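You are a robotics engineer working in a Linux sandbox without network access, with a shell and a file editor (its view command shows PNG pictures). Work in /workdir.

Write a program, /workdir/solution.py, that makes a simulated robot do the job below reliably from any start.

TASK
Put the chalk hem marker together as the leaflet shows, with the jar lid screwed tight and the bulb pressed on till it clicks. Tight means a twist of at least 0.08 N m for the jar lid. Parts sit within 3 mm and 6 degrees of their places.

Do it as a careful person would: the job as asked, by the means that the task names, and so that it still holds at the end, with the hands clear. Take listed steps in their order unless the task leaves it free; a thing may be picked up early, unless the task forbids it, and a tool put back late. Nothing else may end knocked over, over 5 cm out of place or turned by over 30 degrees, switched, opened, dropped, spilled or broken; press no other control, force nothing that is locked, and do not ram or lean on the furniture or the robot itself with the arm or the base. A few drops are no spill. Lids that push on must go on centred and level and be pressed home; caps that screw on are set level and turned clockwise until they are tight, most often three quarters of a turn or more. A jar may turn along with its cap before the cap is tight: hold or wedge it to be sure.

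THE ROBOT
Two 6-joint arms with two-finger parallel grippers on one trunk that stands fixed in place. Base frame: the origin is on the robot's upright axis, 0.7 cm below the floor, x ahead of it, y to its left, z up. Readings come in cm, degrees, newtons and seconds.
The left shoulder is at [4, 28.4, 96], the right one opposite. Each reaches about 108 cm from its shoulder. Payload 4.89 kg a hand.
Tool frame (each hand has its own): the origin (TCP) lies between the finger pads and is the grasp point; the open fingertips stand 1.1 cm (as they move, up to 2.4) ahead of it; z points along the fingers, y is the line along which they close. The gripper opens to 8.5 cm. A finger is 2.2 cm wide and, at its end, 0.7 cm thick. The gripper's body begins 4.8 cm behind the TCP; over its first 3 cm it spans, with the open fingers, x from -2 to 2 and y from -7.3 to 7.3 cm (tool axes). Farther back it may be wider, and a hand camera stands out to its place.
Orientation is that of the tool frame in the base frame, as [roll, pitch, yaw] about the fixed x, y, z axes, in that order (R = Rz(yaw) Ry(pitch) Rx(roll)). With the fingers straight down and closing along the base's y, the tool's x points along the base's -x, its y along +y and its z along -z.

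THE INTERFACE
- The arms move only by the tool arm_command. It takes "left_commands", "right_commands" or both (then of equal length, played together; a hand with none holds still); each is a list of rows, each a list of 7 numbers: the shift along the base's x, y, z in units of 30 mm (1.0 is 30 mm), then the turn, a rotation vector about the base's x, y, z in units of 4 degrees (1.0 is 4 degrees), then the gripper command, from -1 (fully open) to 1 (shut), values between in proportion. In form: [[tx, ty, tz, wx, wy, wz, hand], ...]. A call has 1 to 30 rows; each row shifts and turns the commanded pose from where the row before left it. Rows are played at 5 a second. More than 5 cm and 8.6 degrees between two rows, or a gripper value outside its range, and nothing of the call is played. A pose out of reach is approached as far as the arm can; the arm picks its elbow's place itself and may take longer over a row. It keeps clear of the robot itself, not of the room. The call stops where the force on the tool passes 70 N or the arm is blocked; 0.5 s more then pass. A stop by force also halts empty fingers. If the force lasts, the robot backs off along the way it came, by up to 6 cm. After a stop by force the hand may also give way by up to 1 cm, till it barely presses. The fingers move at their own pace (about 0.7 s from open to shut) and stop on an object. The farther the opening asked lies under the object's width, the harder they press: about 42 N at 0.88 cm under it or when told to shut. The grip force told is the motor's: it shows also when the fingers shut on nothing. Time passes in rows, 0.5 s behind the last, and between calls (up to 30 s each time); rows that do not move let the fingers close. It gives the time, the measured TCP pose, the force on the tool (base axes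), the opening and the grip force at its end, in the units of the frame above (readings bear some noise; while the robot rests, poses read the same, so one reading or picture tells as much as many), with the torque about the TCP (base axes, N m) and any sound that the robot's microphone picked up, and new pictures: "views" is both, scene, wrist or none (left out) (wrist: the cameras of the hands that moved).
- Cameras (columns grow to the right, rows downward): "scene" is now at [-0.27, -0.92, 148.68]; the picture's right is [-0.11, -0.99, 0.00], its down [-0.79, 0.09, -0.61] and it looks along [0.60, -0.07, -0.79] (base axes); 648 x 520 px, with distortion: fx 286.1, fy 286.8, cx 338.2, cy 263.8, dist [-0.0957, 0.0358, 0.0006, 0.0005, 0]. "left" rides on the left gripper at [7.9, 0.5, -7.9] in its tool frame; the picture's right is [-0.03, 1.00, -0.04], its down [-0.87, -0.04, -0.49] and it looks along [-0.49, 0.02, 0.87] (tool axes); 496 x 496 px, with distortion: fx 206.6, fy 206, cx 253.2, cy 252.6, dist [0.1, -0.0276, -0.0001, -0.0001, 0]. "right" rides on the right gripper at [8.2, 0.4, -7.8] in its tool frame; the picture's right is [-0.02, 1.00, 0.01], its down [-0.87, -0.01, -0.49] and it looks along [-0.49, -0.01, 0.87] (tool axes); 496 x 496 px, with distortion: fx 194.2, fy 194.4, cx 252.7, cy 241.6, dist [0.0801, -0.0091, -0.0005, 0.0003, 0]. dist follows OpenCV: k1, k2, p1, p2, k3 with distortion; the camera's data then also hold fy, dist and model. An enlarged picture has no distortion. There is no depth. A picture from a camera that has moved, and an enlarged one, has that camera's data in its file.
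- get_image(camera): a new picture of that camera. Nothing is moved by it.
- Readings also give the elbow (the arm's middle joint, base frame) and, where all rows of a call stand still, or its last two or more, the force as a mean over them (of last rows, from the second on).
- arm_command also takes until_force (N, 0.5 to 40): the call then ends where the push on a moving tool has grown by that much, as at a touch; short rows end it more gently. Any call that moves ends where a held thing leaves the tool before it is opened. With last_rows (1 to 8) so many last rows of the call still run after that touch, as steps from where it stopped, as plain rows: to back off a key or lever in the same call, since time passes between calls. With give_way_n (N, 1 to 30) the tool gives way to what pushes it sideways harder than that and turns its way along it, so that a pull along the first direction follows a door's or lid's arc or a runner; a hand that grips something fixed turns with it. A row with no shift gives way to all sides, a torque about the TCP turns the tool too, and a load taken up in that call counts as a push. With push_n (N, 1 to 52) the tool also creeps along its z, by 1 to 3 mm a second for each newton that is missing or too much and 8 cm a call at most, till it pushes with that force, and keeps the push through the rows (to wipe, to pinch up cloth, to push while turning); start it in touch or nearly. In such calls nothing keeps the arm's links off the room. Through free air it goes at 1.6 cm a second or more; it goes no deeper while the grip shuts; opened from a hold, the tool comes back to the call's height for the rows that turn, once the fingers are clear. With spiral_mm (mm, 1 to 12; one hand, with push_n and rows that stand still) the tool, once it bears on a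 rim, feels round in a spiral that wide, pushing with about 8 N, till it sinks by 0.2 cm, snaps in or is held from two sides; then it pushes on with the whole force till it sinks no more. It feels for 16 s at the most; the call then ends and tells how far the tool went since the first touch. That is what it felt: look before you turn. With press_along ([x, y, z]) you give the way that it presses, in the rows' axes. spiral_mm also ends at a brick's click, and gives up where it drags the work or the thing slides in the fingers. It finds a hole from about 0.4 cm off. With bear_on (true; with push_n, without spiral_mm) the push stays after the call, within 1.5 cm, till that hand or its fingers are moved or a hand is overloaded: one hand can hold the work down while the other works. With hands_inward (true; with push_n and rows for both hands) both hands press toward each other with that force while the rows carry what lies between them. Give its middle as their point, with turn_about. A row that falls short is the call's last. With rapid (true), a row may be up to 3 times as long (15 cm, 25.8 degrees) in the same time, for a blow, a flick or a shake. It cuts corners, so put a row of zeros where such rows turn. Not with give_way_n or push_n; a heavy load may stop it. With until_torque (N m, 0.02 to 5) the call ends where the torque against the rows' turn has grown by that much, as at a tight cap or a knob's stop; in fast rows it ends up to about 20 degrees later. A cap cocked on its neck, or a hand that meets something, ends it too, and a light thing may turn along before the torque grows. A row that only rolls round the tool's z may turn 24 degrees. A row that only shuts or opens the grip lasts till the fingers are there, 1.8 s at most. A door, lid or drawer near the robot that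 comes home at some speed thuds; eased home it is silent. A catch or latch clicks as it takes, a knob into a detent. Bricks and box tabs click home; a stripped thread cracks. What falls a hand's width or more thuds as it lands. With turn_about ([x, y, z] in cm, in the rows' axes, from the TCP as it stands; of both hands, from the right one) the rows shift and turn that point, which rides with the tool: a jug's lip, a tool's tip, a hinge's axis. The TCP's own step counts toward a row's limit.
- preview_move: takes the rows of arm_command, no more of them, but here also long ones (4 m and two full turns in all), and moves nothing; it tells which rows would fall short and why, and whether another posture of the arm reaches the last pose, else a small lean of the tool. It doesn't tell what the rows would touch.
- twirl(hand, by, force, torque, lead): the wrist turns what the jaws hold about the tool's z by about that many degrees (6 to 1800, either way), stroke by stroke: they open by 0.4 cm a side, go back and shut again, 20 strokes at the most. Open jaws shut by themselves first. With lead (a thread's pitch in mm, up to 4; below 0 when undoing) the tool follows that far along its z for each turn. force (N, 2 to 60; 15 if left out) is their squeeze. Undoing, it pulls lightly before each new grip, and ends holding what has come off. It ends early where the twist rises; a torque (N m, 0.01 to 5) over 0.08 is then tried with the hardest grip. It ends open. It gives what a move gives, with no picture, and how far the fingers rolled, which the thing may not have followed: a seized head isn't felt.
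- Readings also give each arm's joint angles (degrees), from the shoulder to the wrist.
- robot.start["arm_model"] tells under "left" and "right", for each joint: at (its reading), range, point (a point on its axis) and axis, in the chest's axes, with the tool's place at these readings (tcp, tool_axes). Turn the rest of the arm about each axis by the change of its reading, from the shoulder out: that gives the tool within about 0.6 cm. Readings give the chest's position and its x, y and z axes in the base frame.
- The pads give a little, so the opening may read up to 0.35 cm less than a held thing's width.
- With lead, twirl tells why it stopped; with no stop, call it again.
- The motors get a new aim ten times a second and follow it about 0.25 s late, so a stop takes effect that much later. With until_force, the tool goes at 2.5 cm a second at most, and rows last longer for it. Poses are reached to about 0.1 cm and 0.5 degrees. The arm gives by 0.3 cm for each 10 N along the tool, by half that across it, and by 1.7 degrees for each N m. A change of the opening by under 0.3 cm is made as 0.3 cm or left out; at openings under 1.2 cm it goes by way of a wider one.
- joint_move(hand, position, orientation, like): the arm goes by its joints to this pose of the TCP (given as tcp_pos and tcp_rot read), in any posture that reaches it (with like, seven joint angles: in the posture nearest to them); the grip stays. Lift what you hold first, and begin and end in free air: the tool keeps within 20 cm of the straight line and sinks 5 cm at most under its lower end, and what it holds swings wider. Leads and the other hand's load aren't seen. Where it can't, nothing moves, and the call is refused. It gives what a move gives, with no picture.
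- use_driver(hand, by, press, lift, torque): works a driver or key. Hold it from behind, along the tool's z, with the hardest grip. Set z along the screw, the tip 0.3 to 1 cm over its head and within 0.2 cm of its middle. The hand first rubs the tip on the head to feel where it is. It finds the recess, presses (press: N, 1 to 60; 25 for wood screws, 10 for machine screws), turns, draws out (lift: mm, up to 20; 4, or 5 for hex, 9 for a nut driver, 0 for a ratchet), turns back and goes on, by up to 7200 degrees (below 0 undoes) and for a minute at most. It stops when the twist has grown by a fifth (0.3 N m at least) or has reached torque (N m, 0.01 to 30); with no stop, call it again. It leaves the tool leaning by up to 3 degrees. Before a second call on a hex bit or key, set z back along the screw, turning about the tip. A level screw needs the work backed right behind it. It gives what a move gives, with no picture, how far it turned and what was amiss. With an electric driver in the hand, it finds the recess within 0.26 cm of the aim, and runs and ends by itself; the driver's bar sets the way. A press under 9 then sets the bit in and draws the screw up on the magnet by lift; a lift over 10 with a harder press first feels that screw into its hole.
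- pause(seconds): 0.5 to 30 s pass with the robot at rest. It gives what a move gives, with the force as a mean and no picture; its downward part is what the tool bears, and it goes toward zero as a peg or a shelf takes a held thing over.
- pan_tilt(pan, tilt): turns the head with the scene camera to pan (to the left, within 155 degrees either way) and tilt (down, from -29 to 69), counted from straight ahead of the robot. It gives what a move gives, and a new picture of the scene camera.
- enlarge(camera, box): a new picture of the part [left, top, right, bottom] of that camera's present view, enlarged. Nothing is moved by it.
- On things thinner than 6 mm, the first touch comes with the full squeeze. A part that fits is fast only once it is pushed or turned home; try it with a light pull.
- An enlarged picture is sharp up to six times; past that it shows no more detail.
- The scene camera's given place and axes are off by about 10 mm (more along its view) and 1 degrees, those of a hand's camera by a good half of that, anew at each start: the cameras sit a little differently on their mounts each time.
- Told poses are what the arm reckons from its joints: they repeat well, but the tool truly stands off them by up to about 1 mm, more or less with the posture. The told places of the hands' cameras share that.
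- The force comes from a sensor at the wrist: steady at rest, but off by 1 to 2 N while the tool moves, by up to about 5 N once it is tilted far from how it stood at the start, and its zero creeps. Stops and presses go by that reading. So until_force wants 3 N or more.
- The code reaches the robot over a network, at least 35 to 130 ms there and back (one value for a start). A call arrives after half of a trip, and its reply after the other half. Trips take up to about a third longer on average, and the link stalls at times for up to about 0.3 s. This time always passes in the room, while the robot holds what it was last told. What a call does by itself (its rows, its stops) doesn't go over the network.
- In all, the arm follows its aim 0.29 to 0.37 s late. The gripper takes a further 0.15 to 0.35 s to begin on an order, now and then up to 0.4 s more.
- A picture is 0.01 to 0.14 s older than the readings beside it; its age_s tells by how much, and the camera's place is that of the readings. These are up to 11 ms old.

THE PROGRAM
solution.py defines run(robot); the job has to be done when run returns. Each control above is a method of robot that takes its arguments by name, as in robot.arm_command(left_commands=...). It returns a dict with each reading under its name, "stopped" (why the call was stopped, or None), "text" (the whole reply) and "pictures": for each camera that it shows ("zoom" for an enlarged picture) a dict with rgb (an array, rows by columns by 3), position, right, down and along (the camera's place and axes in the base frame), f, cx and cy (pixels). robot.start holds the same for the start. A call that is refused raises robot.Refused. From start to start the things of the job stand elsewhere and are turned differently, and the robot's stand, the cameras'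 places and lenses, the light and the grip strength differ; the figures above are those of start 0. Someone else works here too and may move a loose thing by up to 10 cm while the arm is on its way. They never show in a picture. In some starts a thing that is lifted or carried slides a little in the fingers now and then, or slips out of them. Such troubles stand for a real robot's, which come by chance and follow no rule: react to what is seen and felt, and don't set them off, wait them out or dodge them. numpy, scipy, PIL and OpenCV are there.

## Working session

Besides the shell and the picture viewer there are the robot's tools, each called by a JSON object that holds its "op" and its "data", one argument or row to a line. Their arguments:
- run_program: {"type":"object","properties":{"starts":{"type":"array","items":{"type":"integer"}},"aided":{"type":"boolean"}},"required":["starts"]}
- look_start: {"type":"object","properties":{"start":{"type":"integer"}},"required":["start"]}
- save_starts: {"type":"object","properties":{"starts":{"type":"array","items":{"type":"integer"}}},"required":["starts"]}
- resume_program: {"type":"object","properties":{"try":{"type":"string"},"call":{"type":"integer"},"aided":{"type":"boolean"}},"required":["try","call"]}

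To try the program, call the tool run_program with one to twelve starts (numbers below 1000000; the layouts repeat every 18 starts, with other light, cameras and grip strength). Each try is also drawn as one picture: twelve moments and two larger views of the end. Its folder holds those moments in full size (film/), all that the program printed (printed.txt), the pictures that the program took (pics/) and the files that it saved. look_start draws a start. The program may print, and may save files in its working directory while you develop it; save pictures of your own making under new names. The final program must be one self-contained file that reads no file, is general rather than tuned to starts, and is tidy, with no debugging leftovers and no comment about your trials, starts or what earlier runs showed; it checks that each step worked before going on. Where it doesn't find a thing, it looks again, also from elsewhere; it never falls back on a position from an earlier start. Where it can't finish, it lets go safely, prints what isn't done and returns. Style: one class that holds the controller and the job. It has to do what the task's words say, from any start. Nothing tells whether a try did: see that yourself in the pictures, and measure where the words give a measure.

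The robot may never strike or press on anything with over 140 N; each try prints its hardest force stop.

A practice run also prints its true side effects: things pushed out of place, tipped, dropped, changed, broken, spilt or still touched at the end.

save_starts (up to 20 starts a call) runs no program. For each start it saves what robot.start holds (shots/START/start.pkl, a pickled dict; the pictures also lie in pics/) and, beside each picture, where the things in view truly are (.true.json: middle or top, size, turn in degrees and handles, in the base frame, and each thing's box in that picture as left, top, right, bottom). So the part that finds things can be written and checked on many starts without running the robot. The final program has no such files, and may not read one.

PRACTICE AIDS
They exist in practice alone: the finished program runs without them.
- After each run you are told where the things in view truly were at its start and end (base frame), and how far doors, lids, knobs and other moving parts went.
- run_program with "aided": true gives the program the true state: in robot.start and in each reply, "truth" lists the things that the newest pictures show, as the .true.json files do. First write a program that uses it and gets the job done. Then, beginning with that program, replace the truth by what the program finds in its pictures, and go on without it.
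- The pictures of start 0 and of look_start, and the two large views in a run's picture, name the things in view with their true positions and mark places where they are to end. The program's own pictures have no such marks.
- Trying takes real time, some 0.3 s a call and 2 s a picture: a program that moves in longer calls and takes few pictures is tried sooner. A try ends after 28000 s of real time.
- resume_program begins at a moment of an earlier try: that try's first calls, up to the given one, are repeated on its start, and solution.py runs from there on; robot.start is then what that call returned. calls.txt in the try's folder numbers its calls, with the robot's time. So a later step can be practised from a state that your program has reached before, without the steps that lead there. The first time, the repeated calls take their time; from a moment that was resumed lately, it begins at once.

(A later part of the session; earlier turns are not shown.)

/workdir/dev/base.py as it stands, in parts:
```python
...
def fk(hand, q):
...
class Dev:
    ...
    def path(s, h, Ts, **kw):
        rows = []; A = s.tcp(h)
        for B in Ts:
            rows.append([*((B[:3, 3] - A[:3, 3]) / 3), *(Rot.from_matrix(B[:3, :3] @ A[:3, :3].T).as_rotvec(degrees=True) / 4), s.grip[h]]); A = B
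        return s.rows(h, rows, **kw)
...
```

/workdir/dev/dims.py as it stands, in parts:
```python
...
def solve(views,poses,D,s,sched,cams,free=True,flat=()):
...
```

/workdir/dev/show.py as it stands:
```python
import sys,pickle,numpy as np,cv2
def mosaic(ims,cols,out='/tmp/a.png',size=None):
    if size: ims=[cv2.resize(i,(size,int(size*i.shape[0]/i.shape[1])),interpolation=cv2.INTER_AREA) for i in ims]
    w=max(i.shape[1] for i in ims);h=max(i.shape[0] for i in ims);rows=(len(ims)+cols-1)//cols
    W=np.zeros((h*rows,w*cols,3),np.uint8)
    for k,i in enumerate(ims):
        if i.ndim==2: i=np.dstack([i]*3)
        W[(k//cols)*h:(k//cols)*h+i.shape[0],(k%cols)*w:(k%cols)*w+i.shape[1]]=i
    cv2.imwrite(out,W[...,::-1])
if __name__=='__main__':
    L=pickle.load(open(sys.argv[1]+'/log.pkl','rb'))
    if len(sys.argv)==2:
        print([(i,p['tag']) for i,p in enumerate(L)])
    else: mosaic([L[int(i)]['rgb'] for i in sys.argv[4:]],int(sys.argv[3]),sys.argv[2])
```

```bash
cd /workdir && cat dev/dims.py && python dev/show.py runs/009_start108 /tmp/a.png 3 2 3 12 0 18 19
```

```text
from vis0 import *
D=dict(fh=1.0,fx0=-2.35,fy0=2.85,fr0=2.2,fx1=8.05,fy1=.85,fr1=3.3,sx=3.2,sy=2.6,sh=5.0,rx=2.2,ry=1.6,hx=1.85,hy=1.25,ch=.3,
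 vx=2.8,vy=2.2,vh=2.7,cx=6.0,cw=4.0,cuph=2.4,crim=3.65,cin=3.25,cch=.3,cfl=.3,bw=1.2,b0=.5,b1=1.7,n0=1.0,n1=2.4,nx=10.0,nz0=.8,nz1=1.8,nz2=1.15,nz3=1.45,
 jw=3.2,jh=3.7,jr=.2,nr=1.35,nt=1.2,nh=4.8,nh0=4.5,
 lr=1.65,lh=1.3,tr=.4,tt=.28,th=2.4,th0=2.2,
 br=2.0,ba=2.3,bc=3.5,kr=.95,kr1=1.1,kh=1.5,
 px=1.8,py=1.2,pl=19.2,pc=.3,pi=.12,ox=2.5,oy=1.9,o0=12.9,o1=13.5)
D.update({'fh':1.2,'sx':3.1,'sy':2.54,'rx':2.14,'ry':1.56,'hx':1.76,'hy':1.18,'ch':.2,'vx':2.72,'vy':2.14,'cx':5.94,'cw':3.96,'cuph':2.1,'crim':3.67,'cin':3.29,'cch':.2,'cfl':.3,'bw':1.14,'b0':0.02,'n0':1.,'nz0':.45,'nz1':1.4,'nz2':.65,'nz3':.95,'nx':10.04,'n1':2.5,'jh':3.85,'jr':.3,'nr':1.24,'nt':1.13,'nh':4.8,'nh0':4.5,'tr':.38,'kr':1.15,'kr1':1.15,'bc':3.45,'px':1.72,'py':1.15,'fe':.2,'fb':.1})
OUT=[(-4.75,2.6),(-4.5,3.6),(-3.95,4.4),(-3.1,4.9),(-2.1,5.05),(7.9,4.1),(9.15,3.72),(10.2,2.95),(10.85,1.85),(11.1,.6)]
for k,(x,y) in enumerate(OUT): D[f'X{k}']=x; D[f'Y{k}']=y
def pts(name,D):
    d=Record(**D)
    if name=='hem marker foot':
        pl=[(D[f'X{k}']-i*np.cos(a),s*(D[f'Y{k}']-i*np.sin(a)),z) for z,i in ((0,d.fb),(d.fb,0),(d.fh-d.fe,0),(d.fh,d.fe)) for s in (-1,1) for k,a in enumerate(np.radians([180,157,134,111,88,85,64,43,21,0]))]
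        return [(pl,0),(rect(d.sx,d.sy,d.fh)+rect(d.sx,d.sy,d.sh),0),(rect(d.rx,d.ry,d.sh)+rect(d.hx,d.hy,d.sh-d.ch),1),(rect(d.hx,d.hy,d.sh-d.ch)+rect(d.hx,d.hy,d.fh),1)]
    if name=='nozzle slider':
        return [(rect(d.vx,d.vy,0)+rect(d.vx,d.vy,d.vh),0),(rect(d.rx,d.ry,d.vh)+rect(d.hx,d.hy,d.vh-d.ch),1),
          (rect(d.cw,d.cw,0,d.cx)+rect(d.cw,d.cw,d.cuph,d.cx),0),(rect(d.crim,d.crim,d.cuph,d.cx)+rect(d.cin,d.cin,d.cuph-d.cch,d.cx),1),(rect(d.cin,d.cin,d.cfl,d.cx)+rect(d.cin,d.cin,d.cuph-d.cch,d.cx),1),
          ([(x,y*d.bw/2,z) for x in (d.vx/2,d.cx-d.cw/2) for y in (-1,1) for z in (d.b0,d.b1)],0),
          ([(d.cx+d.cw/2,y*d.n0/2,z) for y in (-1,1) for z in (d.nz0,d.nz1)]+[(d.nx,y*d.n1/2,z) for y in (-1,1) for z in (d.nz2,d.nz3)],0)]
    if name=='chalk jar':
        a=d.jw/2-d.jr
        return [([p for z,r in ((0,.01),(.08,.4),(.3,.7),(.62,.92),(1,1)) for zz in (z*d.jr,d.jh-z*d.jr) for i in (-1,1) for j in (-1,1) for p in ring(r*d.jr,zz,i*a,j*a,16)],0),(ring(d.nt,d.nh-.01)+ring(d.nt,d.nh),0)]
    if name=='jar lid':
        return [(ring(d.lr,0)+ring(d.lr,d.lh-.08)+ring(d.lr-.04,d.lh),0),(ring(d.tr,d.lh)+ring(d.tr,d.th0)+ring(d.tt,d.th),0)]
    if name=='puffer bulb':
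        return [([p for t in np.linspace(.05,np.pi-.05,20) for p in ring(d.br*np.sin(t),d.bc+d.ba*np.cos(t))],0),(ring(d.kr,0)+ring(d.kr1,1.8),0)]
    if name=='ruled post':
        return [(rect(d.px-2*d.pi,d.py-2*d.pi,0)+rect(d.px,d.py,d.pc)+rect(d.px,d.py,d.pl-d.pc)+rect(d.px-2*d.pi,d.py-2*d.pi,d.pl),0),(rect(d.ox,d.oy,d.o0)+rect(d.ox,d.oy,d.o1),0)]
def model(name,D): return [solid(p,None,bool(h)) for p,h in pts(name,D)]
def verts(name,D): return np.vstack([p for p,h in pts(name,D)])
def truth_pose(t,V,s,sign=1):
    R=turn(Z,t['yaw'])@turn(X,-sign*t['tilt']); mid=(V.min(0)+V.max(0))/2*s
    return pose(t['centre']-R@mid,R)
def setcam(v,x): v.R=v.R0@Rot.from_rotvec(x[3:]).as_matrix(); v.c=v.c0+v.R0@x[:3]
def solve(views,poses,D,s,sched,cams,free=True,flat=()):
    names=list(poses); keys=list(D); D0=dict(D); cn=list(cams); P0={n:poses[n].copy() for n in names}
    for reach,fr in sched:
        n=6*len(names)+6*len(cn)+len(keys); Js=[];rs=[]; M={k:model(k,D) for k in names}; V={k:verts(k,D) for k in names}
        dV={k:np.stack([(verts(k,{**D,a:D[a]+1e-3})-V[k])/1e-3 for a in keys],-1) for k in names}
        for v in views:
            setcam(v,cams[v.cam]); T=poses[v.tag]; eye=carry(np.linalg.inv(T),v.c)/s
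            i,j,t=edges(M[v.tag],eye,.12); W=V[v.tag]; P=carry(T,s*(W[i]*(1-t)+W[j]*t)); uv=project(v,P)
            d=project(v,P+.001*(W[j]-W[i])@T[:3,:3].T)-uv; d/=np.linalg.norm(d,axis=1)[:,None]; nn=d[:,::-1]*[1,-1]
            Q=(P-v.c)@v.R; ppc=v.f/Q[:,2].mean()
            off,ok=find_edges(v.img,uv,nn,max(3,int(reach*ppc))); ok&=(uv>3).all(1)&(uv<492).all(1); v.uv=uv; v.off=off/ppc; v.ok=ok
            g=np.c_[nn,-(nn*Q[:,:2]).sum(1)/Q[:,2]]@v.R.T; r=off*Q[:,2]/v.f
            J=np.zeros((len(P),n)); a=6*names.index(v.tag); J[:,a:a+3]=g; J[:,a+3:a+6]=np.cross(P-T[:3,3],g)
            a=6*len(names)+6*cn.index(v.cam); J[:,a:a+3]=-g@v.R0; J[:,a+3:a+6]=-np.cross(P-v.c,g)@v.R0
            if fr: J[:,-len(keys):]=s*np.einsum('pj,pjk->pk',g@T[:3,:3],dV[v.tag][i]*(1-t[...,None])+dV[v.tag][j]*t[...,None])
            w=ok/(1+(r/(reach/3))**2)/.05; Js.append(J*w[:,None]); rs.append(r*w)
        J=np.vstack(Js); r=np.concatenate(rs)
        pr=np.r_[np.concatenate([[1,1,100 if k in flat else 1,*([1000,1000,10] if k in flat else [10,10,10])] for k in names]),np.tile([2,2,2,100,100,100],len(cn)),np.full(len(keys),5)]
        x0=np.r_[np.concatenate([np.r_[poses[k][:3,3]-P0[k][:3,3],Rot.from_matrix(poses[k][:3,:3]@P0[k][:3,:3].T).as_rotvec()] for k in names]),np.concatenate([cams[c] for c in cn]),[D[k]-D0[k] for k in keys]]
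        A=J.T@J+np.diag(pr**2.); dx=np.linalg.solve(A,J.T@r-pr**2*x0)
        for a,k in enumerate(names): poses[k]=pose(poses[k][:3,3]+dx[6*a:6*a+3],Rot.from_rotvec(dx[6*a+3:6*a+6]).as_matrix()@poses[k][:3,:3])
        for a,k in enumerate(cn): cams[k]=cams[k]+dx[6*(len(names)+a):][:6]
        for a,k in enumerate(keys): D[k]+=dx[-len(keys):][a]
    return dict(zip(keys,np.sqrt(np.diag(np.linalg.inv(A)))[-len(keys):]))
def draw(v):
    im=v.rgb.copy()
    for p,o,k in zip(v.uv,v.off,v.ok): cv2.circle(im,tuple(int(x*16) for x in p),16,(0,255,0) if k and abs(o)<.02 else (255,0,255),-1,cv2.LINE_AA,4)
    return im
if __name__=='__main__':
    L=pickle.load(open('runs/004_start1/log.pkl','rb')); tr=L[-1]['truth']; s=1.017
    views=[mkview(p) for p in L if 'box' in p]
    poses={n:truth_pose(tr[n],verts(n,D),s) for n in set(v.tag for v in views)}
    R=turn(Z,19)@turn(Y,-76); poses['puffer bulb']=pose(tr['puffer bulb']['centre']-R[:,2]*2.9*s,R)
    flat=['hem marker foot','nozzle slider','chalk jar','jar lid']
    for k in flat: poses[k][2,3]=73.83
    cams={'left':np.zeros(6),'right':np.array([.05,-.33,.4,-.005,0,.003])}
    A=[];b=[]
    for v in views:
        if v.cam!='left': continue
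        setcam(v,cams['left']);T=poses[v.tag];i,j,t=edges(model(v.tag,D),carry(np.linalg.inv(T),v.c)/s,.2);W=verts(v.tag,D);P=carry(T,s*(W[i]*(1-t)+W[j]*t));uv=project(v,P)
        d=project(v,P+.001*(W[j]-W[i])@T[:3,:3].T)-uv; ph=np.arctan2(d[:,1],d[:,0])+np.pi/2
        im=cv2.GaussianBlur(v.img,(0,0),1.5);gx=cv2.Sobel(im,-1,1,0);gy=cv2.Sobel(im,-1,0,1);m=(gx**2+gy**2).sum(2)+.05
        C=np.pad(np.dstack([(gx**2-gy**2).sum(2)/m,(2*gx*gy).sum(2)/m]),((50,50),(50,50),(0,0)));acc=0
        for (x,y),a in zip(uv.round().astype(int),ph):
            if 0<=x<496 and 0<=y<496: acc=acc+C[y:y+101,x:x+101]@[np.cos(2*a),np.sin(2*a)]
        sh=np.array(np.unravel_index(acc.argmax(),acc.shape))[::-1]-50;Q=((P-v.c)@v.R).mean(0)
        A+=[[-1,0,Q[0]/Q[2]],[0,-1,Q[1]/Q[2]]];b+=list(sh*Q[2]/v.f)
    cams['left'][:3]=np.linalg.lstsq(np.array(A),np.array(b))[0];print(cams,np.round(b,2))
    sd=solve(views,poses,D,s,[(.5,0)]*4+[(.25,0)]*3+[(.2,1)]*4+[(.15,1)]*5+[(.07,1)]*6,cams,flat=flat)
    print(' '.join(f'{k}={D[k]:.3f}' for k in D if sd[k]<.15)); print({k:(c[:3].round(2),np.degrees(c[3:]).round(2)) for k,c in cams.items()})
    for k,T in poses.items():
        V=verts(k,D); print(k,carry(T,(V.min(0)+V.max(0))/2*s).round(2),tr[k]['centre'],(np.ptp(V,axis=0)*s).round(2),tr[k]['size'],np.degrees(np.arccos(T[2,2])).round(1))
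    print([round(float((v.ok&(abs(v.off)<.02)).mean()),2) for v in views])
    mosaic([draw(views[i]) for i in (2,7,11,26,28,27)],3)
    pickle.dump((D,poses,cams),open('dev/dims.pkl','wb'))
```

View /tmp/a.png

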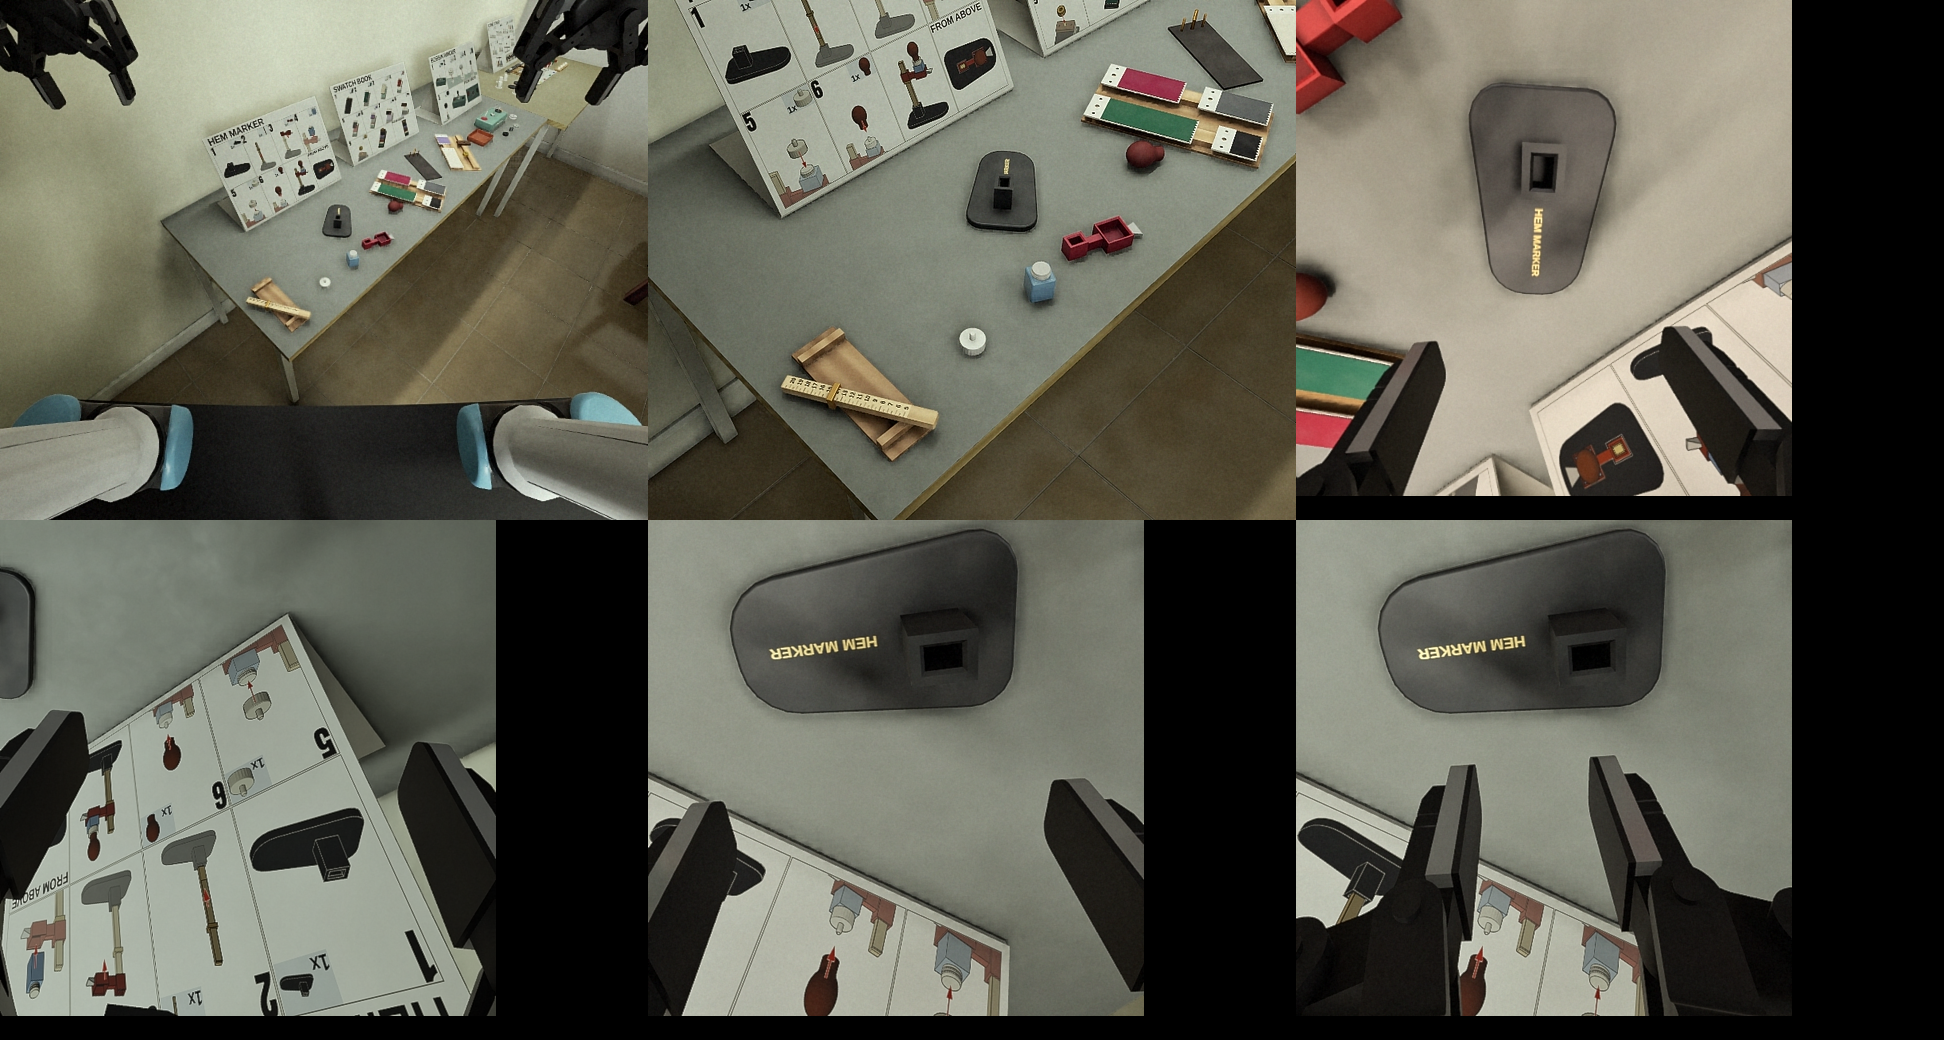

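```bash
mkdir -p /workdir/src && cd /workdir && cat > src/a_geometry.py <<'EOF'
"""Puts a chalk hem marker together: post, slider, jar, lid and bulb, in that order.

Each part is a small solid model. It is found by colour and outline, and placed
exactly by fitting its edges to the pictures. Lengths are in cm, angles in degrees.
"""
import itertools
from types import SimpleNamespace as Record

import cv2
import numpy as np
from numpy.linalg import inv, norm
from scipy.spatial import ConvexHull
from scipy.spatial.transform import Rotation

X, Y, Z = np.eye(3)


# ---------------------------------------------------------------- poses

def unit(v):
    return np.asarray(v, float) / (norm(v, axis=-1, keepdims=True) + 1e-12)


def turn(axis, degrees):
    return cv2.Rodrigues(unit(axis) * np.radians(degrees))[0]


def turn_vector(R):
    return Rotation.from_matrix(R).as_rotvec(degrees=True)


def angle(a, b):
    return np.degrees(np.arccos(np.clip(unit(a) @ unit(b), -1, 1)))


def swing(a, b):
    """The smallest turn that takes direction a to direction b."""
    axis = np.cross(a, b)
    return turn(axis if norm(axis) > 1e-9 else np.cross(a, [1, 0, 1e-3]), angle(a, b))


def pose(p=(0, 0, 0), R=np.eye(3)):
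    T = np.eye(4)
    T[:3, :3], T[:3, 3] = R, p
    return T


def carry(T, points):
    return np.asarray(points) @ T[:3, :3].T + T[:3, 3]


def about(point, R):
    """The motion that turns by R about a point."""
    return pose(point - R @ point, R)


# ---------------------------------------------------------------- the arms

SIDE = {'left': 1, 'right': -1}
UPPER_ARM, FOREARM, WRIST, TOOL, ARM_OFFSET = 42.5, 39.2, 10.0, 24.2, 13.4
JOINT_RANGE = np.array([[-170, 170], [-95, 112], [2, 164], [-66, 273], [-170, 170], [-175, 175]])
PARKED = np.array([0., -15, 70, 55, 90, 0])
DOWN = np.diag([-1., 1, -1])
WIDEST = 8.5


def shoulder(hand):
    return np.array([6, 42 * SIDE[hand], 96.])


def arm_posture(hand, joints):
    """The tool's pose, and the corners of the arm from the shoulder to the wrist."""
    side = SIDE[hand]
    q1, q2, q3, q4, q5, q6 = np.radians(joints)
    out = np.array([np.cos(q1), -side * np.sin(q1), 0])
    inward = side * np.array([out[1], -out[0], 0])
    elbow = shoulder(hand) + UPPER_ARM * (np.sin(q2) * out + np.cos(q2) * Z)
    wrist = elbow + FOREARM * (np.sin(q2 + q3) * out + np.cos(q2 + q3) * Z)
    pitch = q2 + q3 - q4
    link = np.cos(pitch) * out - np.sin(pitch) * Z
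    z = np.cos(q5) * inward - np.sin(q5) * (np.cos(pitch) * Z + np.sin(pitch) * out)
    x = side * np.cross(z, link) * np.sin(q6) - link * np.cos(q6)
    aside = ARM_OFFSET * inward
    corners = [shoulder(hand) + aside, elbow + aside, elbow, wrist, wrist + aside,
               wrist + aside + WRIST * link]
    return pose(corners[-1] + TOOL * z, np.c_[x, np.cross(z, x), z]), np.array(corners)


def arm_joints(hand, T):
    """The joint angles, elbow up, that give the tool this pose; None if out of reach."""
    side, z = SIDE[hand], T[:3, 2]
    centre = T[:3, 3] - TOOL * z - shoulder(hand)
    if norm(centre[:2]) < 2 * ARM_OFFSET:
        return None
    heading = np.arctan2(centre[1], centre[0]) + np.arcsin(side * ARM_OFFSET / norm(centre[:2]))
    out = np.array([np.cos(heading), np.sin(heading), 0])
    pitch = np.arctan2(-z @ out, -z[2])
    link = np.cos(pitch) * out - np.sin(pitch) * Z
    far, high = (centre - WRIST * link) @ out, (centre - WRIST * link)[2]
    bend = (far ** 2 + high ** 2 - UPPER_ARM ** 2 - FOREARM ** 2) / (2 * UPPER_ARM * FOREARM)
    if abs(bend) > 1:
        return None
    q3 = np.arccos(bend)
    q2 = np.arctan2(far, high) - np.arctan2(FOREARM * np.sin(q3), UPPER_ARM + FOREARM * bend)
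    q5 = np.arccos(np.clip(side * (z[0] * out[1] - z[1] * out[0]), -1, 1))
    q6 = np.arctan2(-side * link @ T[:3, 1], -link @ T[:3, 0])
    return np.degrees([-side * heading, q2, q3, q2 + q3 - pitch, q5, q6])


def fingertip(width):
    """How far the fingertips stand ahead of the TCP at this opening."""
    return np.sqrt(32.66 - (width / 2 - .5) ** 2) - 3.25


# ---------------------------------------------------------------- solid models

def rect(wide, deep, z, x=0., y=0.):
    return [(x + i * wide / 2, y + j * deep / 2, z) for i in (-1, 1) for j in (-1, 1)]


def box(wide, deep, low, high, x=0., y=0.):
    return rect(wide, deep, low, x, y) + rect(wide, deep, high, x, y)


def ring(radius, z, x=0., y=0., n=28):
    return [(x + radius * np.cos(a), y + radius * np.sin(a), z) for a in np.arange(n) * 2 * np.pi / n]


def solid(points, paint=None):
    """A convex piece of a model. A piece without paint is a hollow in the others."""
    corners = np.array(points, float)
    hull = ConvexHull(corners)
    normals = hull.equations[:, :3]
    face, k = np.nonzero((hull.neighbors > np.arange(len(normals))[:, None])
                         & (np.einsum('fj,fkj->fk', normals, normals[hull.neighbors]) < .99999))
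    sides = np.stack([normals[face], normals[hull.neighbors[face, k]]], 1)
    return Record(corners=corners[hull.vertices], planes=np.unique(hull.equations.round(5), axis=0),
                  starts=corners[hull.simplices[face, k - 1]], ends=corners[hull.simplices[face, k - 2]],
                  sides=sides, sharp=(sides[:, 0] * sides[:, 1]).sum(1) < .6, paint=paint)


def model(name, pieces, **facts):
    corners = np.vstack([piece.corners for piece in pieces])
    middle = (corners.min(0) + corners.max(0)) / 2
    return Record(name=name, pieces=pieces, corners=corners, middle=middle,
                  radius=norm(corners - middle, axis=1).max(), **facts)


def mouth(rim, inside):
    """The chamfer round a hole for the post."""
    return solid(rect(2.14, 1.56, rim) + rect(1.75, 1.18, inside))


def foot_plate():
    half = [(-4.74, 2.71, 180), (-4.60, 3.53, 157), (-4.0, 4.41, 134), (-3.08, 4.93, 111),
            (-2.19, 4.98, 88), (7.99, 4.05, 85), (9.14, 3.75, 64), (10.21, 2.89, 43),
            (10.81, 1.79, 21), (10.95, .64, 0)]
    return [(np.array([x, y, z]) - inset * turn(Z, facing) @ X) * (1, side, 1)
            for x, y, facing in half for side in (-1, 1)
            for z, inset in ((0, .12), (.12, 0), (1.04, 0), (1.19, .15))]


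def jar_body():
    return [point for rise, radius in ((0, .01), (.04, .15), (.14, .25), (.29, .29))
            for z in (rise, 3.84 - rise) for x, y, _ in rect(2.63, 2.63, 0)
            for point in ring(radius, z, x, y, 12)]


def bulb_ball():
    return [point for a in np.linspace(.1, np.pi - .1, 14)
            for point in ring(2.02 * np.sin(a), 3.444 + 2.31 * np.cos(a), n=24)]


FOOT = model('foot', [solid(foot_plate(), 'dark'), solid(box(3.09, 2.54, 1.19, 5.01), 'dark'),
                      mouth(5.01, 4.815), solid(box(1.75, 1.18, 1.19, 4.815))])
POST = model('post', [solid(box(1.525, .955, 0, 19.1) + box(1.725, 1.155, .18, 18.92), 'wood'),
                      solid(box(2.47, 1.88, 12.25, 12.85), 'brass')])
SLIDER = model('slider', [solid(box(2.72, 2.14, 0, 2.69), 'red'), mouth(2.69, 2.495), mouth(0, .195),
                          solid(box(1.75, 1.18, .195, 2.495)),
                          solid(box(2.595, 1.13, .05, 1.69, 2.658), 'red'),
                          solid(box(3.96, 3.96, 0, 2.11, 5.935), 'red'),
                          solid(rect(3.67, 3.67, 2.11, 5.935) + rect(3.28, 3.28, 1.92, 5.935)),
                          solid(box(3.28, 3.28, .58, 1.92, 5.935)),
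                          solid(box(0, 1., .2, 1.06, 7.915) + box(0, 2.5, .45, .69, 10.04), 'white')])
JAR = model('jar', [solid(jar_body(), 'blue'), solid(ring(1.116, 3.84) + ring(1.116, 4.81), 'white')])
LID = model('lid', [solid(ring(1.65, 0) + ring(1.65, 1.21) + ring(1.61, 1.29), 'white'),
                    solid(ring(.38, 1.29) + ring(.38, 2.18) + ring(.28, 2.39), 'white')])
BULB = model('bulb', [solid(bulb_ball(), 'red'), solid(ring(1.15, 0) + ring(1.15, 1.8), 'red')])
REST = model('post rest', [solid(box(18, 6, 0, .4), 'wood'), solid(box(1, 6, .4, 1.6, -6.95), 'wood'),
                           solid(box(1, 6, .4, 1.6, 8), 'wood')])
EOF
cat > dev/col.py <<'EOF'
import sys,pickle,glob; sys.path[:0]=['/workdir/src','/workdir/dev']
from a_geometry import *; from show import mosaic
import base
rng=np.random.default_rng(0)
for h in SIDE:
    q=np.array([10,20,80,100,70,40.])+rng.normal(0,10,6); T,_=arm_posture(h,q); print(abs(T-base.fk(h,q)).max(),abs(arm_joints(h,T)-q).max())
ims=[]
for d in sorted(glob.glob('runs/009*')):
    L=pickle.load(open(d+'/log.pkl','rb'))
    for n in ('hem marker foot','ruled post','nozzle slider','chalk jar','jar lid','puffer bulb'):
        ims.append(next((p['rgb'] for p in L if p['cam']=='scene' and p['tag']==n),np.zeros((100,100,3),np.uint8)))
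print(ims[0].shape)
ims=[ims[6*i+j] for j in range(6) for i in range(9)]
mosaic(ims,9,size=215)
EOF
python dev/col.py
```

```text
7.105427357601002e-15 1.4210854715202004e-14
1.4210854715202004e-14 4.263256414560601e-14
(520, 648, 3)
```

View /tmp/a.png

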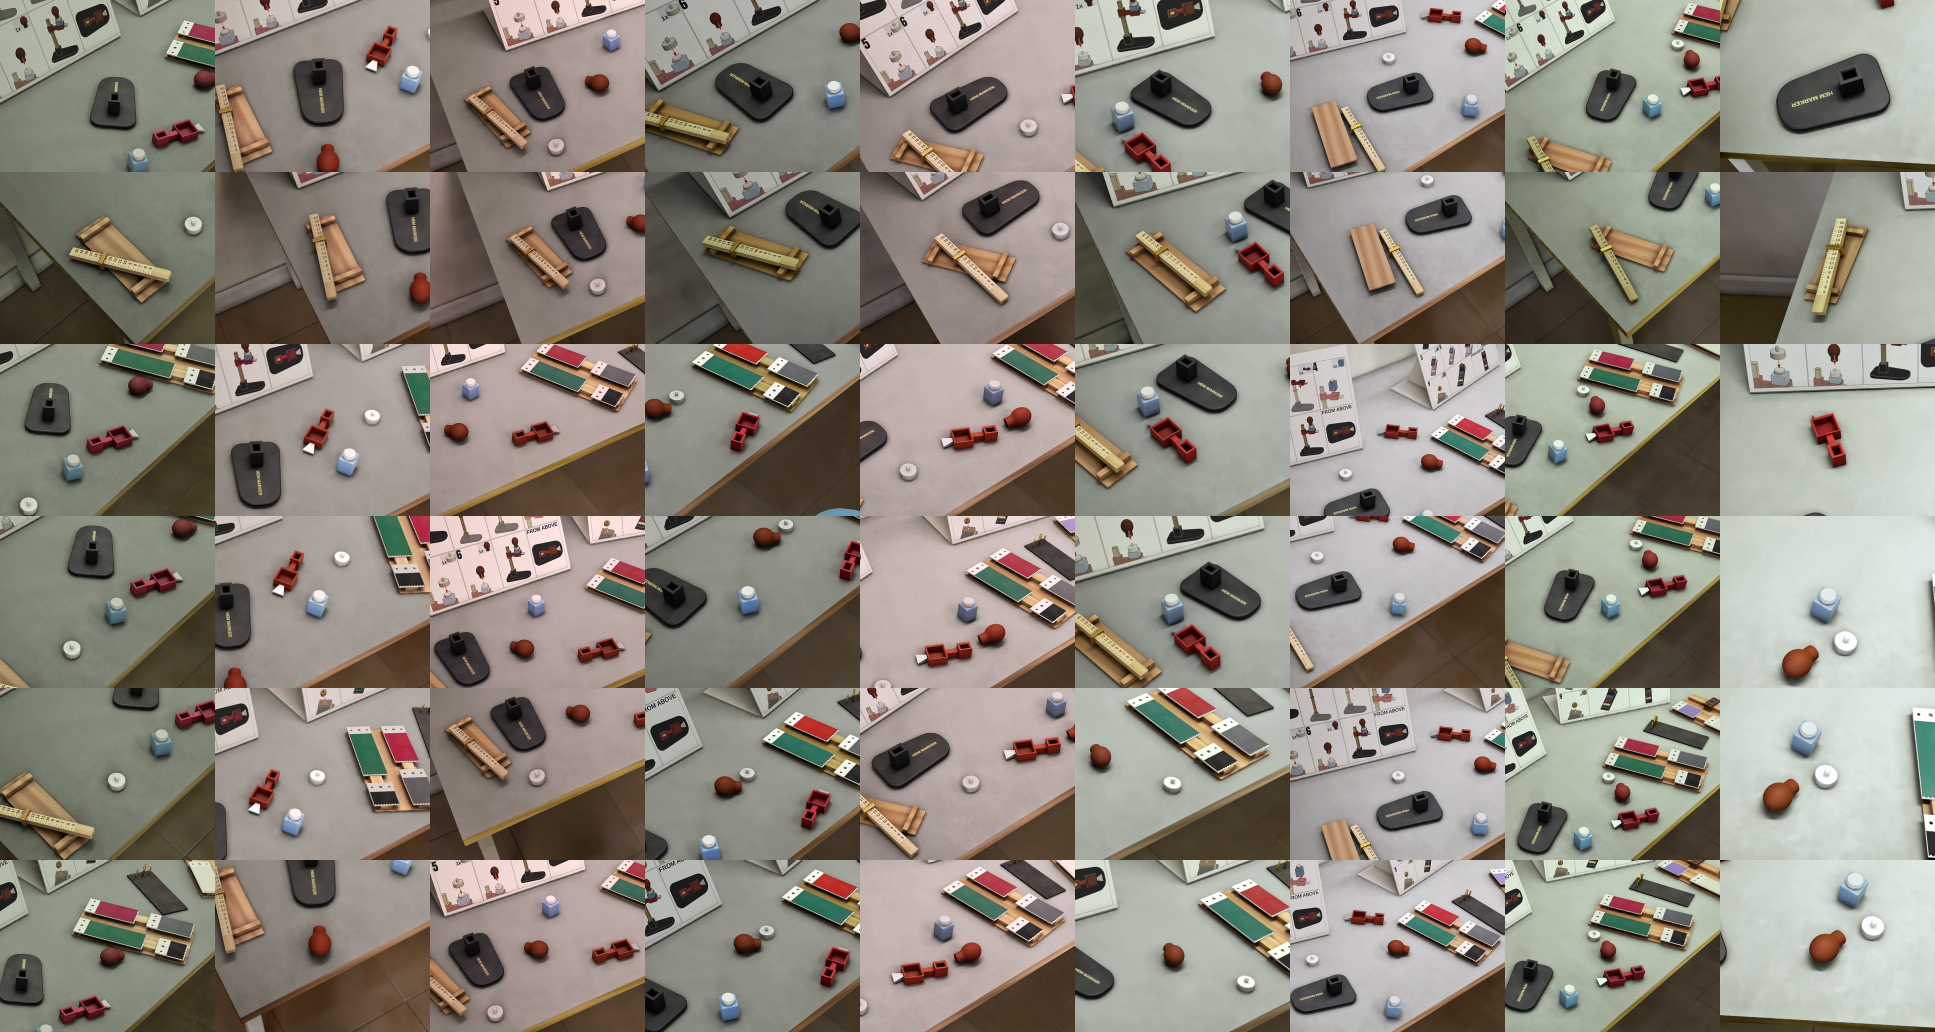

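```bash
cd /workdir && cat > src/b_vision.py <<'EOF'
from a_geometry import *
PAD = dict(tip=0., long=3.75, wide=2.2, thick=.7, gap=0., cut=.2, skin=.1)
#>>>


def finger_pads(width):
    p = Record(**PAD)
    tip = fingertip(width) + p.tip
    return model('pads', [solid(box(p.wide, p.thick, tip - p.long, tip - p.cut, 0, side * (width / 2 + p.gap + p.thick / 2))
                                + rect(p.wide - 2 * p.cut, p.thick, tip, 0, side * (width / 2 + p.gap + p.thick / 2)), 'dark')
                          for side in (-1, 1)])


def finger_links(width):
    """What carries the pads, as far as it hides things from a camera."""
    tip, y = fingertip(width), width / 2
    return model('links', [solid(points, 'dark') for side in (-1, 1) for points in (
        rect(1.7, .8, tip - .1, 0, side * (y + 1.15)) + rect(2.4, 2., tip - 4, 0, side * (y + 1.75)),
        rect(4, 3.2, tip - 4.1, 0, side * (y + 1.7)) + rect(4, 6.4, -6, 0, side * 3.7))])


def body(shape, T, size=1., hand=None, loose=None):
    """A model at a pose: in the base frame, or in the tool frame of the hand that holds it.

    loose tells how far a fit may shift it, turn it and change its size (seven spreads).
    """
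    return Record(model=shape, T=T, size=size, hand=hand, loose=loose, match=0.)


def altered(record, **changes):
    return Record(**{**vars(record), **changes})


def middle(thing):
    return carry(thing.T, thing.model.middle * thing.size)


def hidden(shape, points, eye):
    """Which points the model hides from the eye, all in the model's frame."""
    rays, through = eye - points, 0
    for piece in shape.pieces:
        sign = 1 if piece.paint else -1
        outside = points @ piece.planes[:, :3].T + piece.planes[:, 3] + .004 * sign
        rate = rays @ piece.planes[:, :3].T + 1e-12
        cut = -outside / rate
        inside = np.where(rate > 0, cut, 1).min(1) - np.where(rate < 0, cut, 0).max(1)
        through = through + sign * inside.clip(0)
    return through * norm(rays, axis=1) > .01


def outline(shape, eye, spacing):
    """Points along the edges that show from the eye, and the edges' directions."""
    starts, ends = [], []
    for piece in shape.pieces:
        facing = np.einsum('ekj,ej->ek', piece.sides, eye - piece.starts) > 0
        if piece.paint:
            shows = (facing[:, 0] != facing[:, 1]) | (piece.sharp & facing[:, 0])
        else:
            shows = piece.starts[:, 2] == piece.ends[:, 2]
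        starts.append(piece.starts[shows])
        ends.append(piece.ends[shows])
    spans, ends = np.vstack(ends) - np.vstack(starts), np.vstack(ends)
    run = np.cumsum(norm(spans, axis=1))
    at = np.arange(spacing / 2, run[-1], spacing)
    edge = np.searchsorted(run, at)
    directions = unit(spans[edge])
    points = ends[edge] - directions * (run[edge] - at)[:, None]
    seen = ~hidden(shape, points, eye)
    return points[seen], directions[seen]


# ---------------------------------------------------------------- pictures

def camera_pose(picture):
    return pose(picture['position'], np.c_[picture['right'], picture['down'], picture['along']])


def make_view(picture, lens, tools, widths):
    """An undistorted picture, with what is needed to measure in it."""
    rgb = picture['rgb'].astype(np.float32)
    tone = np.log(rgb + 20)
    samples = tone[::6, ::6].reshape(-1, 3)
    grey = np.median(samples[samples[:, 2] >= np.percentile(samples[:, 2], 55)], axis=0)
    fingers = [body(make(widths[hand]), np.eye(4), hand=hand)
               for hand in SIDE for make in (finger_pads, finger_links)]
    return Record(edges=cv2.GaussianBlur(np.log(rgb + 60), (0, 0), .8), tone=tone - grey, lens=lens,
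                  told=camera_pose(picture), f=picture['f'], tools=tools, fingers=fingers,
                  centre=np.array([picture['cx'], picture['cy']]) - .5, extent=np.array(rgb.shape[1::-1]))


def eye_of(view):
    """The camera's pose, corrected by what has been learnt about its mount."""
    return view.told @ pose(view.lens.error[:3], cv2.Rodrigues(np.radians(view.lens.error[3:]))[0])


def frame_of(view, thing):
    """From the frame in which a thing's pose is given to the camera's."""
    return inv(eye_of(view)) @ (view.tools[thing.hand] if thing.hand else np.eye(4))


def pixels(view, points):
    return points[..., :2] / points[..., 2:].clip(.5) * view.f + view.centre


def on_level(view, pixel, z):
    eye = eye_of(view)
    ray = eye[:3, :3] @ np.r_[(pixel - view.centre) / view.f, 1]
    return eye[:3, 3] + ray * (z - eye[2, 3]) / min(ray[2], -1e-3)


def seen_edges(view, thing, others, spacing):
    """A thing's edge points in the camera's frame, their pixels and their normals there."""
    T = frame_of(view, thing) @ thing.T
    points, directions = outline(thing.model, inv(T)[:3, 3] / thing.size, spacing)
    points, directions = carry(T, points * thing.size), directions @ T[:3, :3].T
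    at = pixels(view, points)
    seen = ((at > 4) & (at < view.extent - 5)).all(1) & (points[:, 2] > 3)
    for other in others:
        back = inv(frame_of(view, other) @ other.T)
        centre = carry(inv(back), other.model.middle * other.size)
        if (norm(np.cross(unit(points), centre), axis=1) < other.model.radius * other.size).any():
            seen &= ~hidden(other.model, carry(back, points) / other.size, back[:3, 3] / other.size)
    along = unit(pixels(view, points + .01 * directions) - at)
    return points[seen], at[seen], along[seen, ::-1] * (1, -1)


def silhouettes(view, thing):
    """The paint and the outline in pixels of each piece of a thing."""
    T = frame_of(view, thing) @ thing.T
    return [(piece.paint, cv2.convexHull(np.float32(pixels(view, carry(T, piece.corners * thing.size))))[:, 0])
            for piece in thing.model.pieces if piece.paint]


def fill(image, polygon, value):
    cv2.fillConvexPoly(image, np.int32(np.round(polygon * 16)), value, cv2.LINE_8, 4)


def nearest_edges(view, at, normals, reach):
    """How far along each normal the picture has an edge (pixels), and whether it has one."""
    steps = np.arange(-reach - 2, reach + 3)
    profile = 0
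    for aside in (-2, 0, 2):
        grid = np.float32((at + aside * normals[:, ::-1] * (1, -1))[:, None] + normals[:, None] * steps[:, None])
        profile = profile + cv2.remap(view.edges, grid, None, cv2.INTER_LINEAR, borderMode=cv2.BORDER_REPLICATE) / 3
    slope = norm(profile[:, 2:] - profile[:, :-2], axis=2)
    before, here, after, steps = slope[:, :-2], slope[:, 1:-1], slope[:, 2:], steps[2:-2]
    merit = ((here >= before) & (here > after) & (here > .03)) * np.sqrt(here) * np.exp(-1.5 * (steps / reach) ** 2)
    best = np.arange(len(at)), merit.argmax(1)
    between = (before - after)[best] / ((before - 2 * here + after)[best] - 1e-9) / 2
    return steps[best[1]] + between.clip(-.5, .5), merit[best] > 0


def fit(views, things, others=(), reach=.4):
    """Moves the things till their edges lie on those in the views, all of one camera.

    Each thing's match becomes the share of its edges that the pictures bear out.
    Returns what the views tell about the camera's mount: its error and how sure that is.
    """
    lens = altered(views[0].lens)
    views = [altered(view, lens=lens) for view in views]
    first, n = [altered(thing) for thing in things], 7 * len(things)
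    prior = np.diag(np.r_[np.concatenate([thing.loose for thing in things]) + 1e-5, np.ones(6)] ** -2.)
    prior[n:, n:], known = lens.sureness, lens.error
    change = np.zeros(n + 6)
    for span in np.geomspace(reach, .08, 9):
        normal, pull = prior.copy(), -prior @ change
        for k, thing in enumerate(things):
            hits = [np.zeros(5)]
            for view in views:
                screens = [other for other in (*things, *others, *view.fingers)
                           if other.model.name != thing.model.name]
                points, at, normals = seen_edges(view, thing, screens, thing.model.radius / 40)
                if len(at) < 5:
                    continue
                grain = points[:, 2] / view.f
                steps = max(3, int(span / grain.mean()))
                off, found = nearest_edges(view, at, normals, steps)
                hits.append(found & (np.abs(off) < np.maximum(1., .04 / grain)))
                way = np.c_[normals, -(normals * points[:, :2]).sum(1) / points[:, 2]]
                frame = frame_of(view, thing)
                arm = points - carry(frame, middle(thing))
                J = np.zeros((len(at), n + 6))
                J[:, 7 * k:7 * k + 7] = np.c_[way @ frame[:3, :3], np.radians(np.cross(arm, way)) @ frame[:3, :3],
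                                              (way * arm).sum(1)]
                J[:, n:] = -np.c_[way, np.radians(np.cross(points, way))]
                weight = (found / (1 + (3 * off / steps) ** 2) / np.maximum(.08, 2 * grain)) ** 2
                normal += J.T * weight @ J
                pull += J.T * weight @ (off * grain)
            thing.match = np.concatenate(hits).mean()
        change += np.linalg.solve(normal, pull)
        lens.error = known + change[n:]
        for thing, was, step in zip(things, first, change[:n].reshape(-1, 7)):
            R = cv2.Rodrigues(np.radians(step[3:6]))[0] @ was.T[:3, :3]
            thing.size = was.size + step[6]
            thing.T = pose(middle(was) + step[:3] - R @ thing.model.middle * thing.size, R)
    return lens.error, inv(inv(normal)[n:, n:])


def paint_maps(tone):
    """How much each pixel looks like each paint, from 0 to 1."""
    def ramp(value, low, high):
        return np.clip((value - low) / (high - low), 0, 1)

    r, g, b = cv2.split(tone)
    red = ramp(r - g - .7 * (g - b).clip(0), .1, .4)
    neutral = ramp(np.abs(r - b) + np.abs(r - g), .35, .15)
    busy = cv2.GaussianBlur(np.abs(g - cv2.GaussianBlur(g, (0, 0), 2)).clip(0, .06), (0, 0), 1.5)
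    return {'red': red, 'blue': ramp(b - r, .06, .25), 'dark': ramp(np.maximum(r, b), -.35, -.7),
            'wood': ramp(g - b, .06, .2) * ramp(r, -.7, -.3) * (1 - red), 'brass': ramp(g - b, .3, .8),
            'white': neutral * ramp(g + 6 * busy, -.15, .4)}


def shrunk(view, scale, corner, extent):
    """A part of the picture at a coarser scale, from a corner in the coarse pixels."""
    tone = cv2.GaussianBlur(view.tone, (0, 0), max(.4 / scale, .3))
    return cv2.warpAffine(tone, np.c_[np.eye(2) * scale, -corner], tuple(int(v) for v in extent),
                          borderMode=cv2.BORDER_REPLICATE)


def search(view, guesses, reach, others=()):
    """Slides each guess up to reach across the picture. Returns them so placed, best first."""
    thing = guesses[0]
    frame = frame_of(view, thing)
    centre = carry(frame, middle(thing))
    per_cm = 14 / thing.model.radius ** .55
    scale = per_cm * centre[2] / view.f
    slack = int(reach * per_cm) + 1
    half = int((thing.model.radius * 1.3 + max(norm(middle(g) - middle(thing)) for g in guesses)) * per_cm) + 4
    corner = pixels(view, centre) * scale - half
    tone = shrunk(view, scale, corner - slack, [2 * (half + slack)] * 2)
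    free = np.zeros(tone.shape[:2], np.float32)
    fill(free, np.array([(0, 0), (1, 0), (1, 1), (0, 1)]) * view.extent * scale - corner + slack, 1)
    for other in (*others, *view.fingers):
        for _, polygon in silhouettes(view, other):
            fill(free, polygon * scale - corner + slack, 0)
    smooth = cv2.GaussianBlur(tone, (0, 0), .7)
    gx, gy = cv2.Sobel(smooth, -1, 1, 0), cv2.Sobel(smooth, -1, 0, 1)
    slants = np.dstack([(gx * gx - gy * gy).sum(2), (2 * gx * gy).sum(2)])
    slants *= (free / ((gx * gx + gy * gy).sum(2) + .15))[..., None]
    paints = paint_maps(tone)
    placed = []
    for guess in guesses:
        _, at, normals = seen_edges(view, guess, (), 1 / per_cm)
        column, row = np.round(at * scale - corner).astype(int).clip(0, 2 * half - 1).T
        strokes = np.zeros((2 * half, 2 * half, 2), np.float32)
        strokes[row, column] = np.c_[normals[:, 0] ** 2 - normals[:, 1] ** 2, 2 * normals.prod(1)]
        score = cv2.matchTemplate(slants, strokes, cv2.TM_CCORR) / (strokes.any(2).sum() + 10)
        areas = {}
        for paint, polygon in silhouettes(view, guess):
            fill(areas.setdefault(paint, np.zeros_like(strokes[..., 0])), polygon * scale - corner, 1)
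        for share, (paint, area) in zip((.5, .2), areas.items()):
            rim = cv2.dilate(area, np.ones((7, 7))) - area
            score += share * cv2.matchTemplate(paints[paint] * free, area / (area.sum() + 1) - rim / (rim.sum() + 1),
                                               cv2.TM_CCORR)
        _, best, _, spot = cv2.minMaxLoc(score)
        shift = np.r_[(np.array(spot) - slack) / per_cm, 0] @ frame[:3, :3]
        placed.append(altered(guess, T=pose(shift) @ guess.T, score=best))
    return sorted(placed, key=lambda guess: -guess.score)
EOF
cat > dev/off.py <<'EOF'
import sys,pickle,glob,time; sys.path[:0]=['/workdir/src','/workdir/dev']
from b_vision import *; from show import mosaic
np.set_printoptions(precision=3,suppress=True,linewidth=170)
NAMES={'foot':'hem marker foot','post':'ruled post','slider':'nozzle slider','jar':'chalk jar','lid':'jar lid','bulb':'puffer bulb','post rest':'post rest','leaflet':'leaflet'}
def new_lens(): return Record(error=np.zeros(6),sureness=np.diag(np.array([.4,.4,.8,.5,.5,.5])**-2))
def V(p,lens):
    v=make_view(p,lens,p['tcps'],p['widths']); v.rgb=p['rgb']; return v
def draw(v,things,others=()):
    im=v.rgb.copy()
    for t in things:
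        sc=[o for o in (*things,*others,*v.fingers) if o.model.name!=t.model.name]
        P,at,n=seen_edges(v,t,sc,t.model.radius/40)
        if len(at)==0: continue
        off,ok=nearest_edges(v,at,n,3); g=ok&(abs(off)<np.maximum(1,.04*v.f/P[:,2]))
        for p,k in zip(at,g): cv2.circle(im,tuple(int(x*16) for x in p),14,(0,255,0) if k else (255,0,255),-1,cv2.LINE_AA,4)
    return im
def from_truth(m,t,s,R=None):
    R=turn(Z,t['yaw'])@turn(X,-t['tilt']) if R is None else R
    return body(m,pose(t['centre']-R@m.middle*s,R),s)
EOF
cat > dev/pad.py <<'EOF'
from off import *
import b_vision
res=[];ims=[]
for d in sorted(glob.glob('runs/009*')):
    L=pickle.load(open(d+'/log.pkl','rb')); tr=L[-1]['truth']['hem marker foot']; s=tr['size'][0]/15.7
    lens=new_lens(); vs=[V(p,lens) for p in L if p['cam']!='scene' and p['tag']=='hem marker foot']
    f=from_truth(FOOT,tr,s); f.loose=[.05,.05,.02,.05,.05,.3,0]
    best=None
    for z in (-1.2,-.6,0,.6,1.2):
        lens.error=np.array([0,0,z,0,0,0.]); g=search(vs[0],[f],1.5)[0]
        lens.error[:3]-=(g.T[:3,3]-f.T[:3,3])@vs[0].told[:3,:3]
        g=altered(f); e,S=fit(vs,[g])
        if best is None or g.match>best[0]: best=(g.match,e,S,g)
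    lens.error=best[1]
    print(d,L[-1]['cam'],tr['size'],round(best[0],2),best[1],np.sqrt(np.diag(inv(best[2]))),L[-1]['widths'])
    res.append((L[-1],L[-2],best[1],best[2])); v=V(L[-1],lens); h=L[-1]['cam']
    ims.append(draw(v,[body(finger_pads(L[-1]['widths'][h]),np.eye(4),hand=h),body(finger_links(L[-1]['widths'][h]),np.eye(4),hand=h)])[130:])
pickle.dump(res,open('dev/cal.pkl','wb')); mosaic(ims,3,size=620)
EOF
time python dev/pad.py
```

```text
runs/009_start108 right [15.4, 9.8, 4.8] 0.91 [ 0.229 -0.18   0.984 -0.375  0.285  0.446] [0.03  0.035 0.023 0.097 0.103 0.184] {'left': 8.53, 'right': 3.28}
runs/009_start109 left [16.1, 10.3, 5.1] 0.93 [-0.098  0.537  0.062 -0.04   0.181 -0.006] [0.035 0.032 0.023 0.082 0.112 0.165] {'left': 3.29, 'right': 8.51}
runs/009_start111 right [15.6, 10.0, 4.9] 0.88 [ 0.272  0.27   0.144  0.115  0.284 -0.171] [0.037 0.034 0.023 0.091 0.103 0.176] {'left': 8.51, 'right': 3.37}
runs/009_start112 right [15.9, 10.1, 5.0] 0.89 [ 0.275 -0.834 -1.101  0.281 -0.386  0.226] [0.035 0.032 0.023 0.082 0.102 0.176] {'left': 8.51, 'right': 3.27}
runs/009_start113 right [16.4, 10.4, 5.2] 0.89 [-0.092  0.4    0.665 -0.767 -0.097  0.835] [0.035 0.031 0.023 0.084 0.121 0.187] {'left': 8.53, 'right': 3.32}
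runs/009_start115 right [15.5, 9.8, 4.9] 0.93 [0.343 0.11  0.912 0.157 0.217 0.765] [0.033 0.03  0.022 0.084 0.107 0.168] {'left': 8.52, 'right': 3.36}
runs/009_start117 left [16.0, 10.2, 5.1] 0.89 [ 0.268 -0.477  0.344 -0.456  0.392  0.2  ] [0.037 0.031 0.023 0.081 0.107 0.182] {'left': 3.27, 'right': 8.53}
runs/009_start119 left [16.3, 10.4, 5.1] 0.93 [ 0.991  0.134 -0.07  -0.066 -0.397  0.304] [0.035 0.031 0.023 0.082 0.1   0.169] {'left': 3.36, 'right': 8.52}
runs/009_start121 left [16.4, 10.4, 5.2] 0.89 [ 0.022 -0.174  0.433  0.122  0.248 -0.234] [0.036 0.031 0.022 0.083 0.117 0.183] {'left': 3.28, 'right': 8.53}
real	0m5.672s
user	0m5.061s
sys	0m0.383s
```

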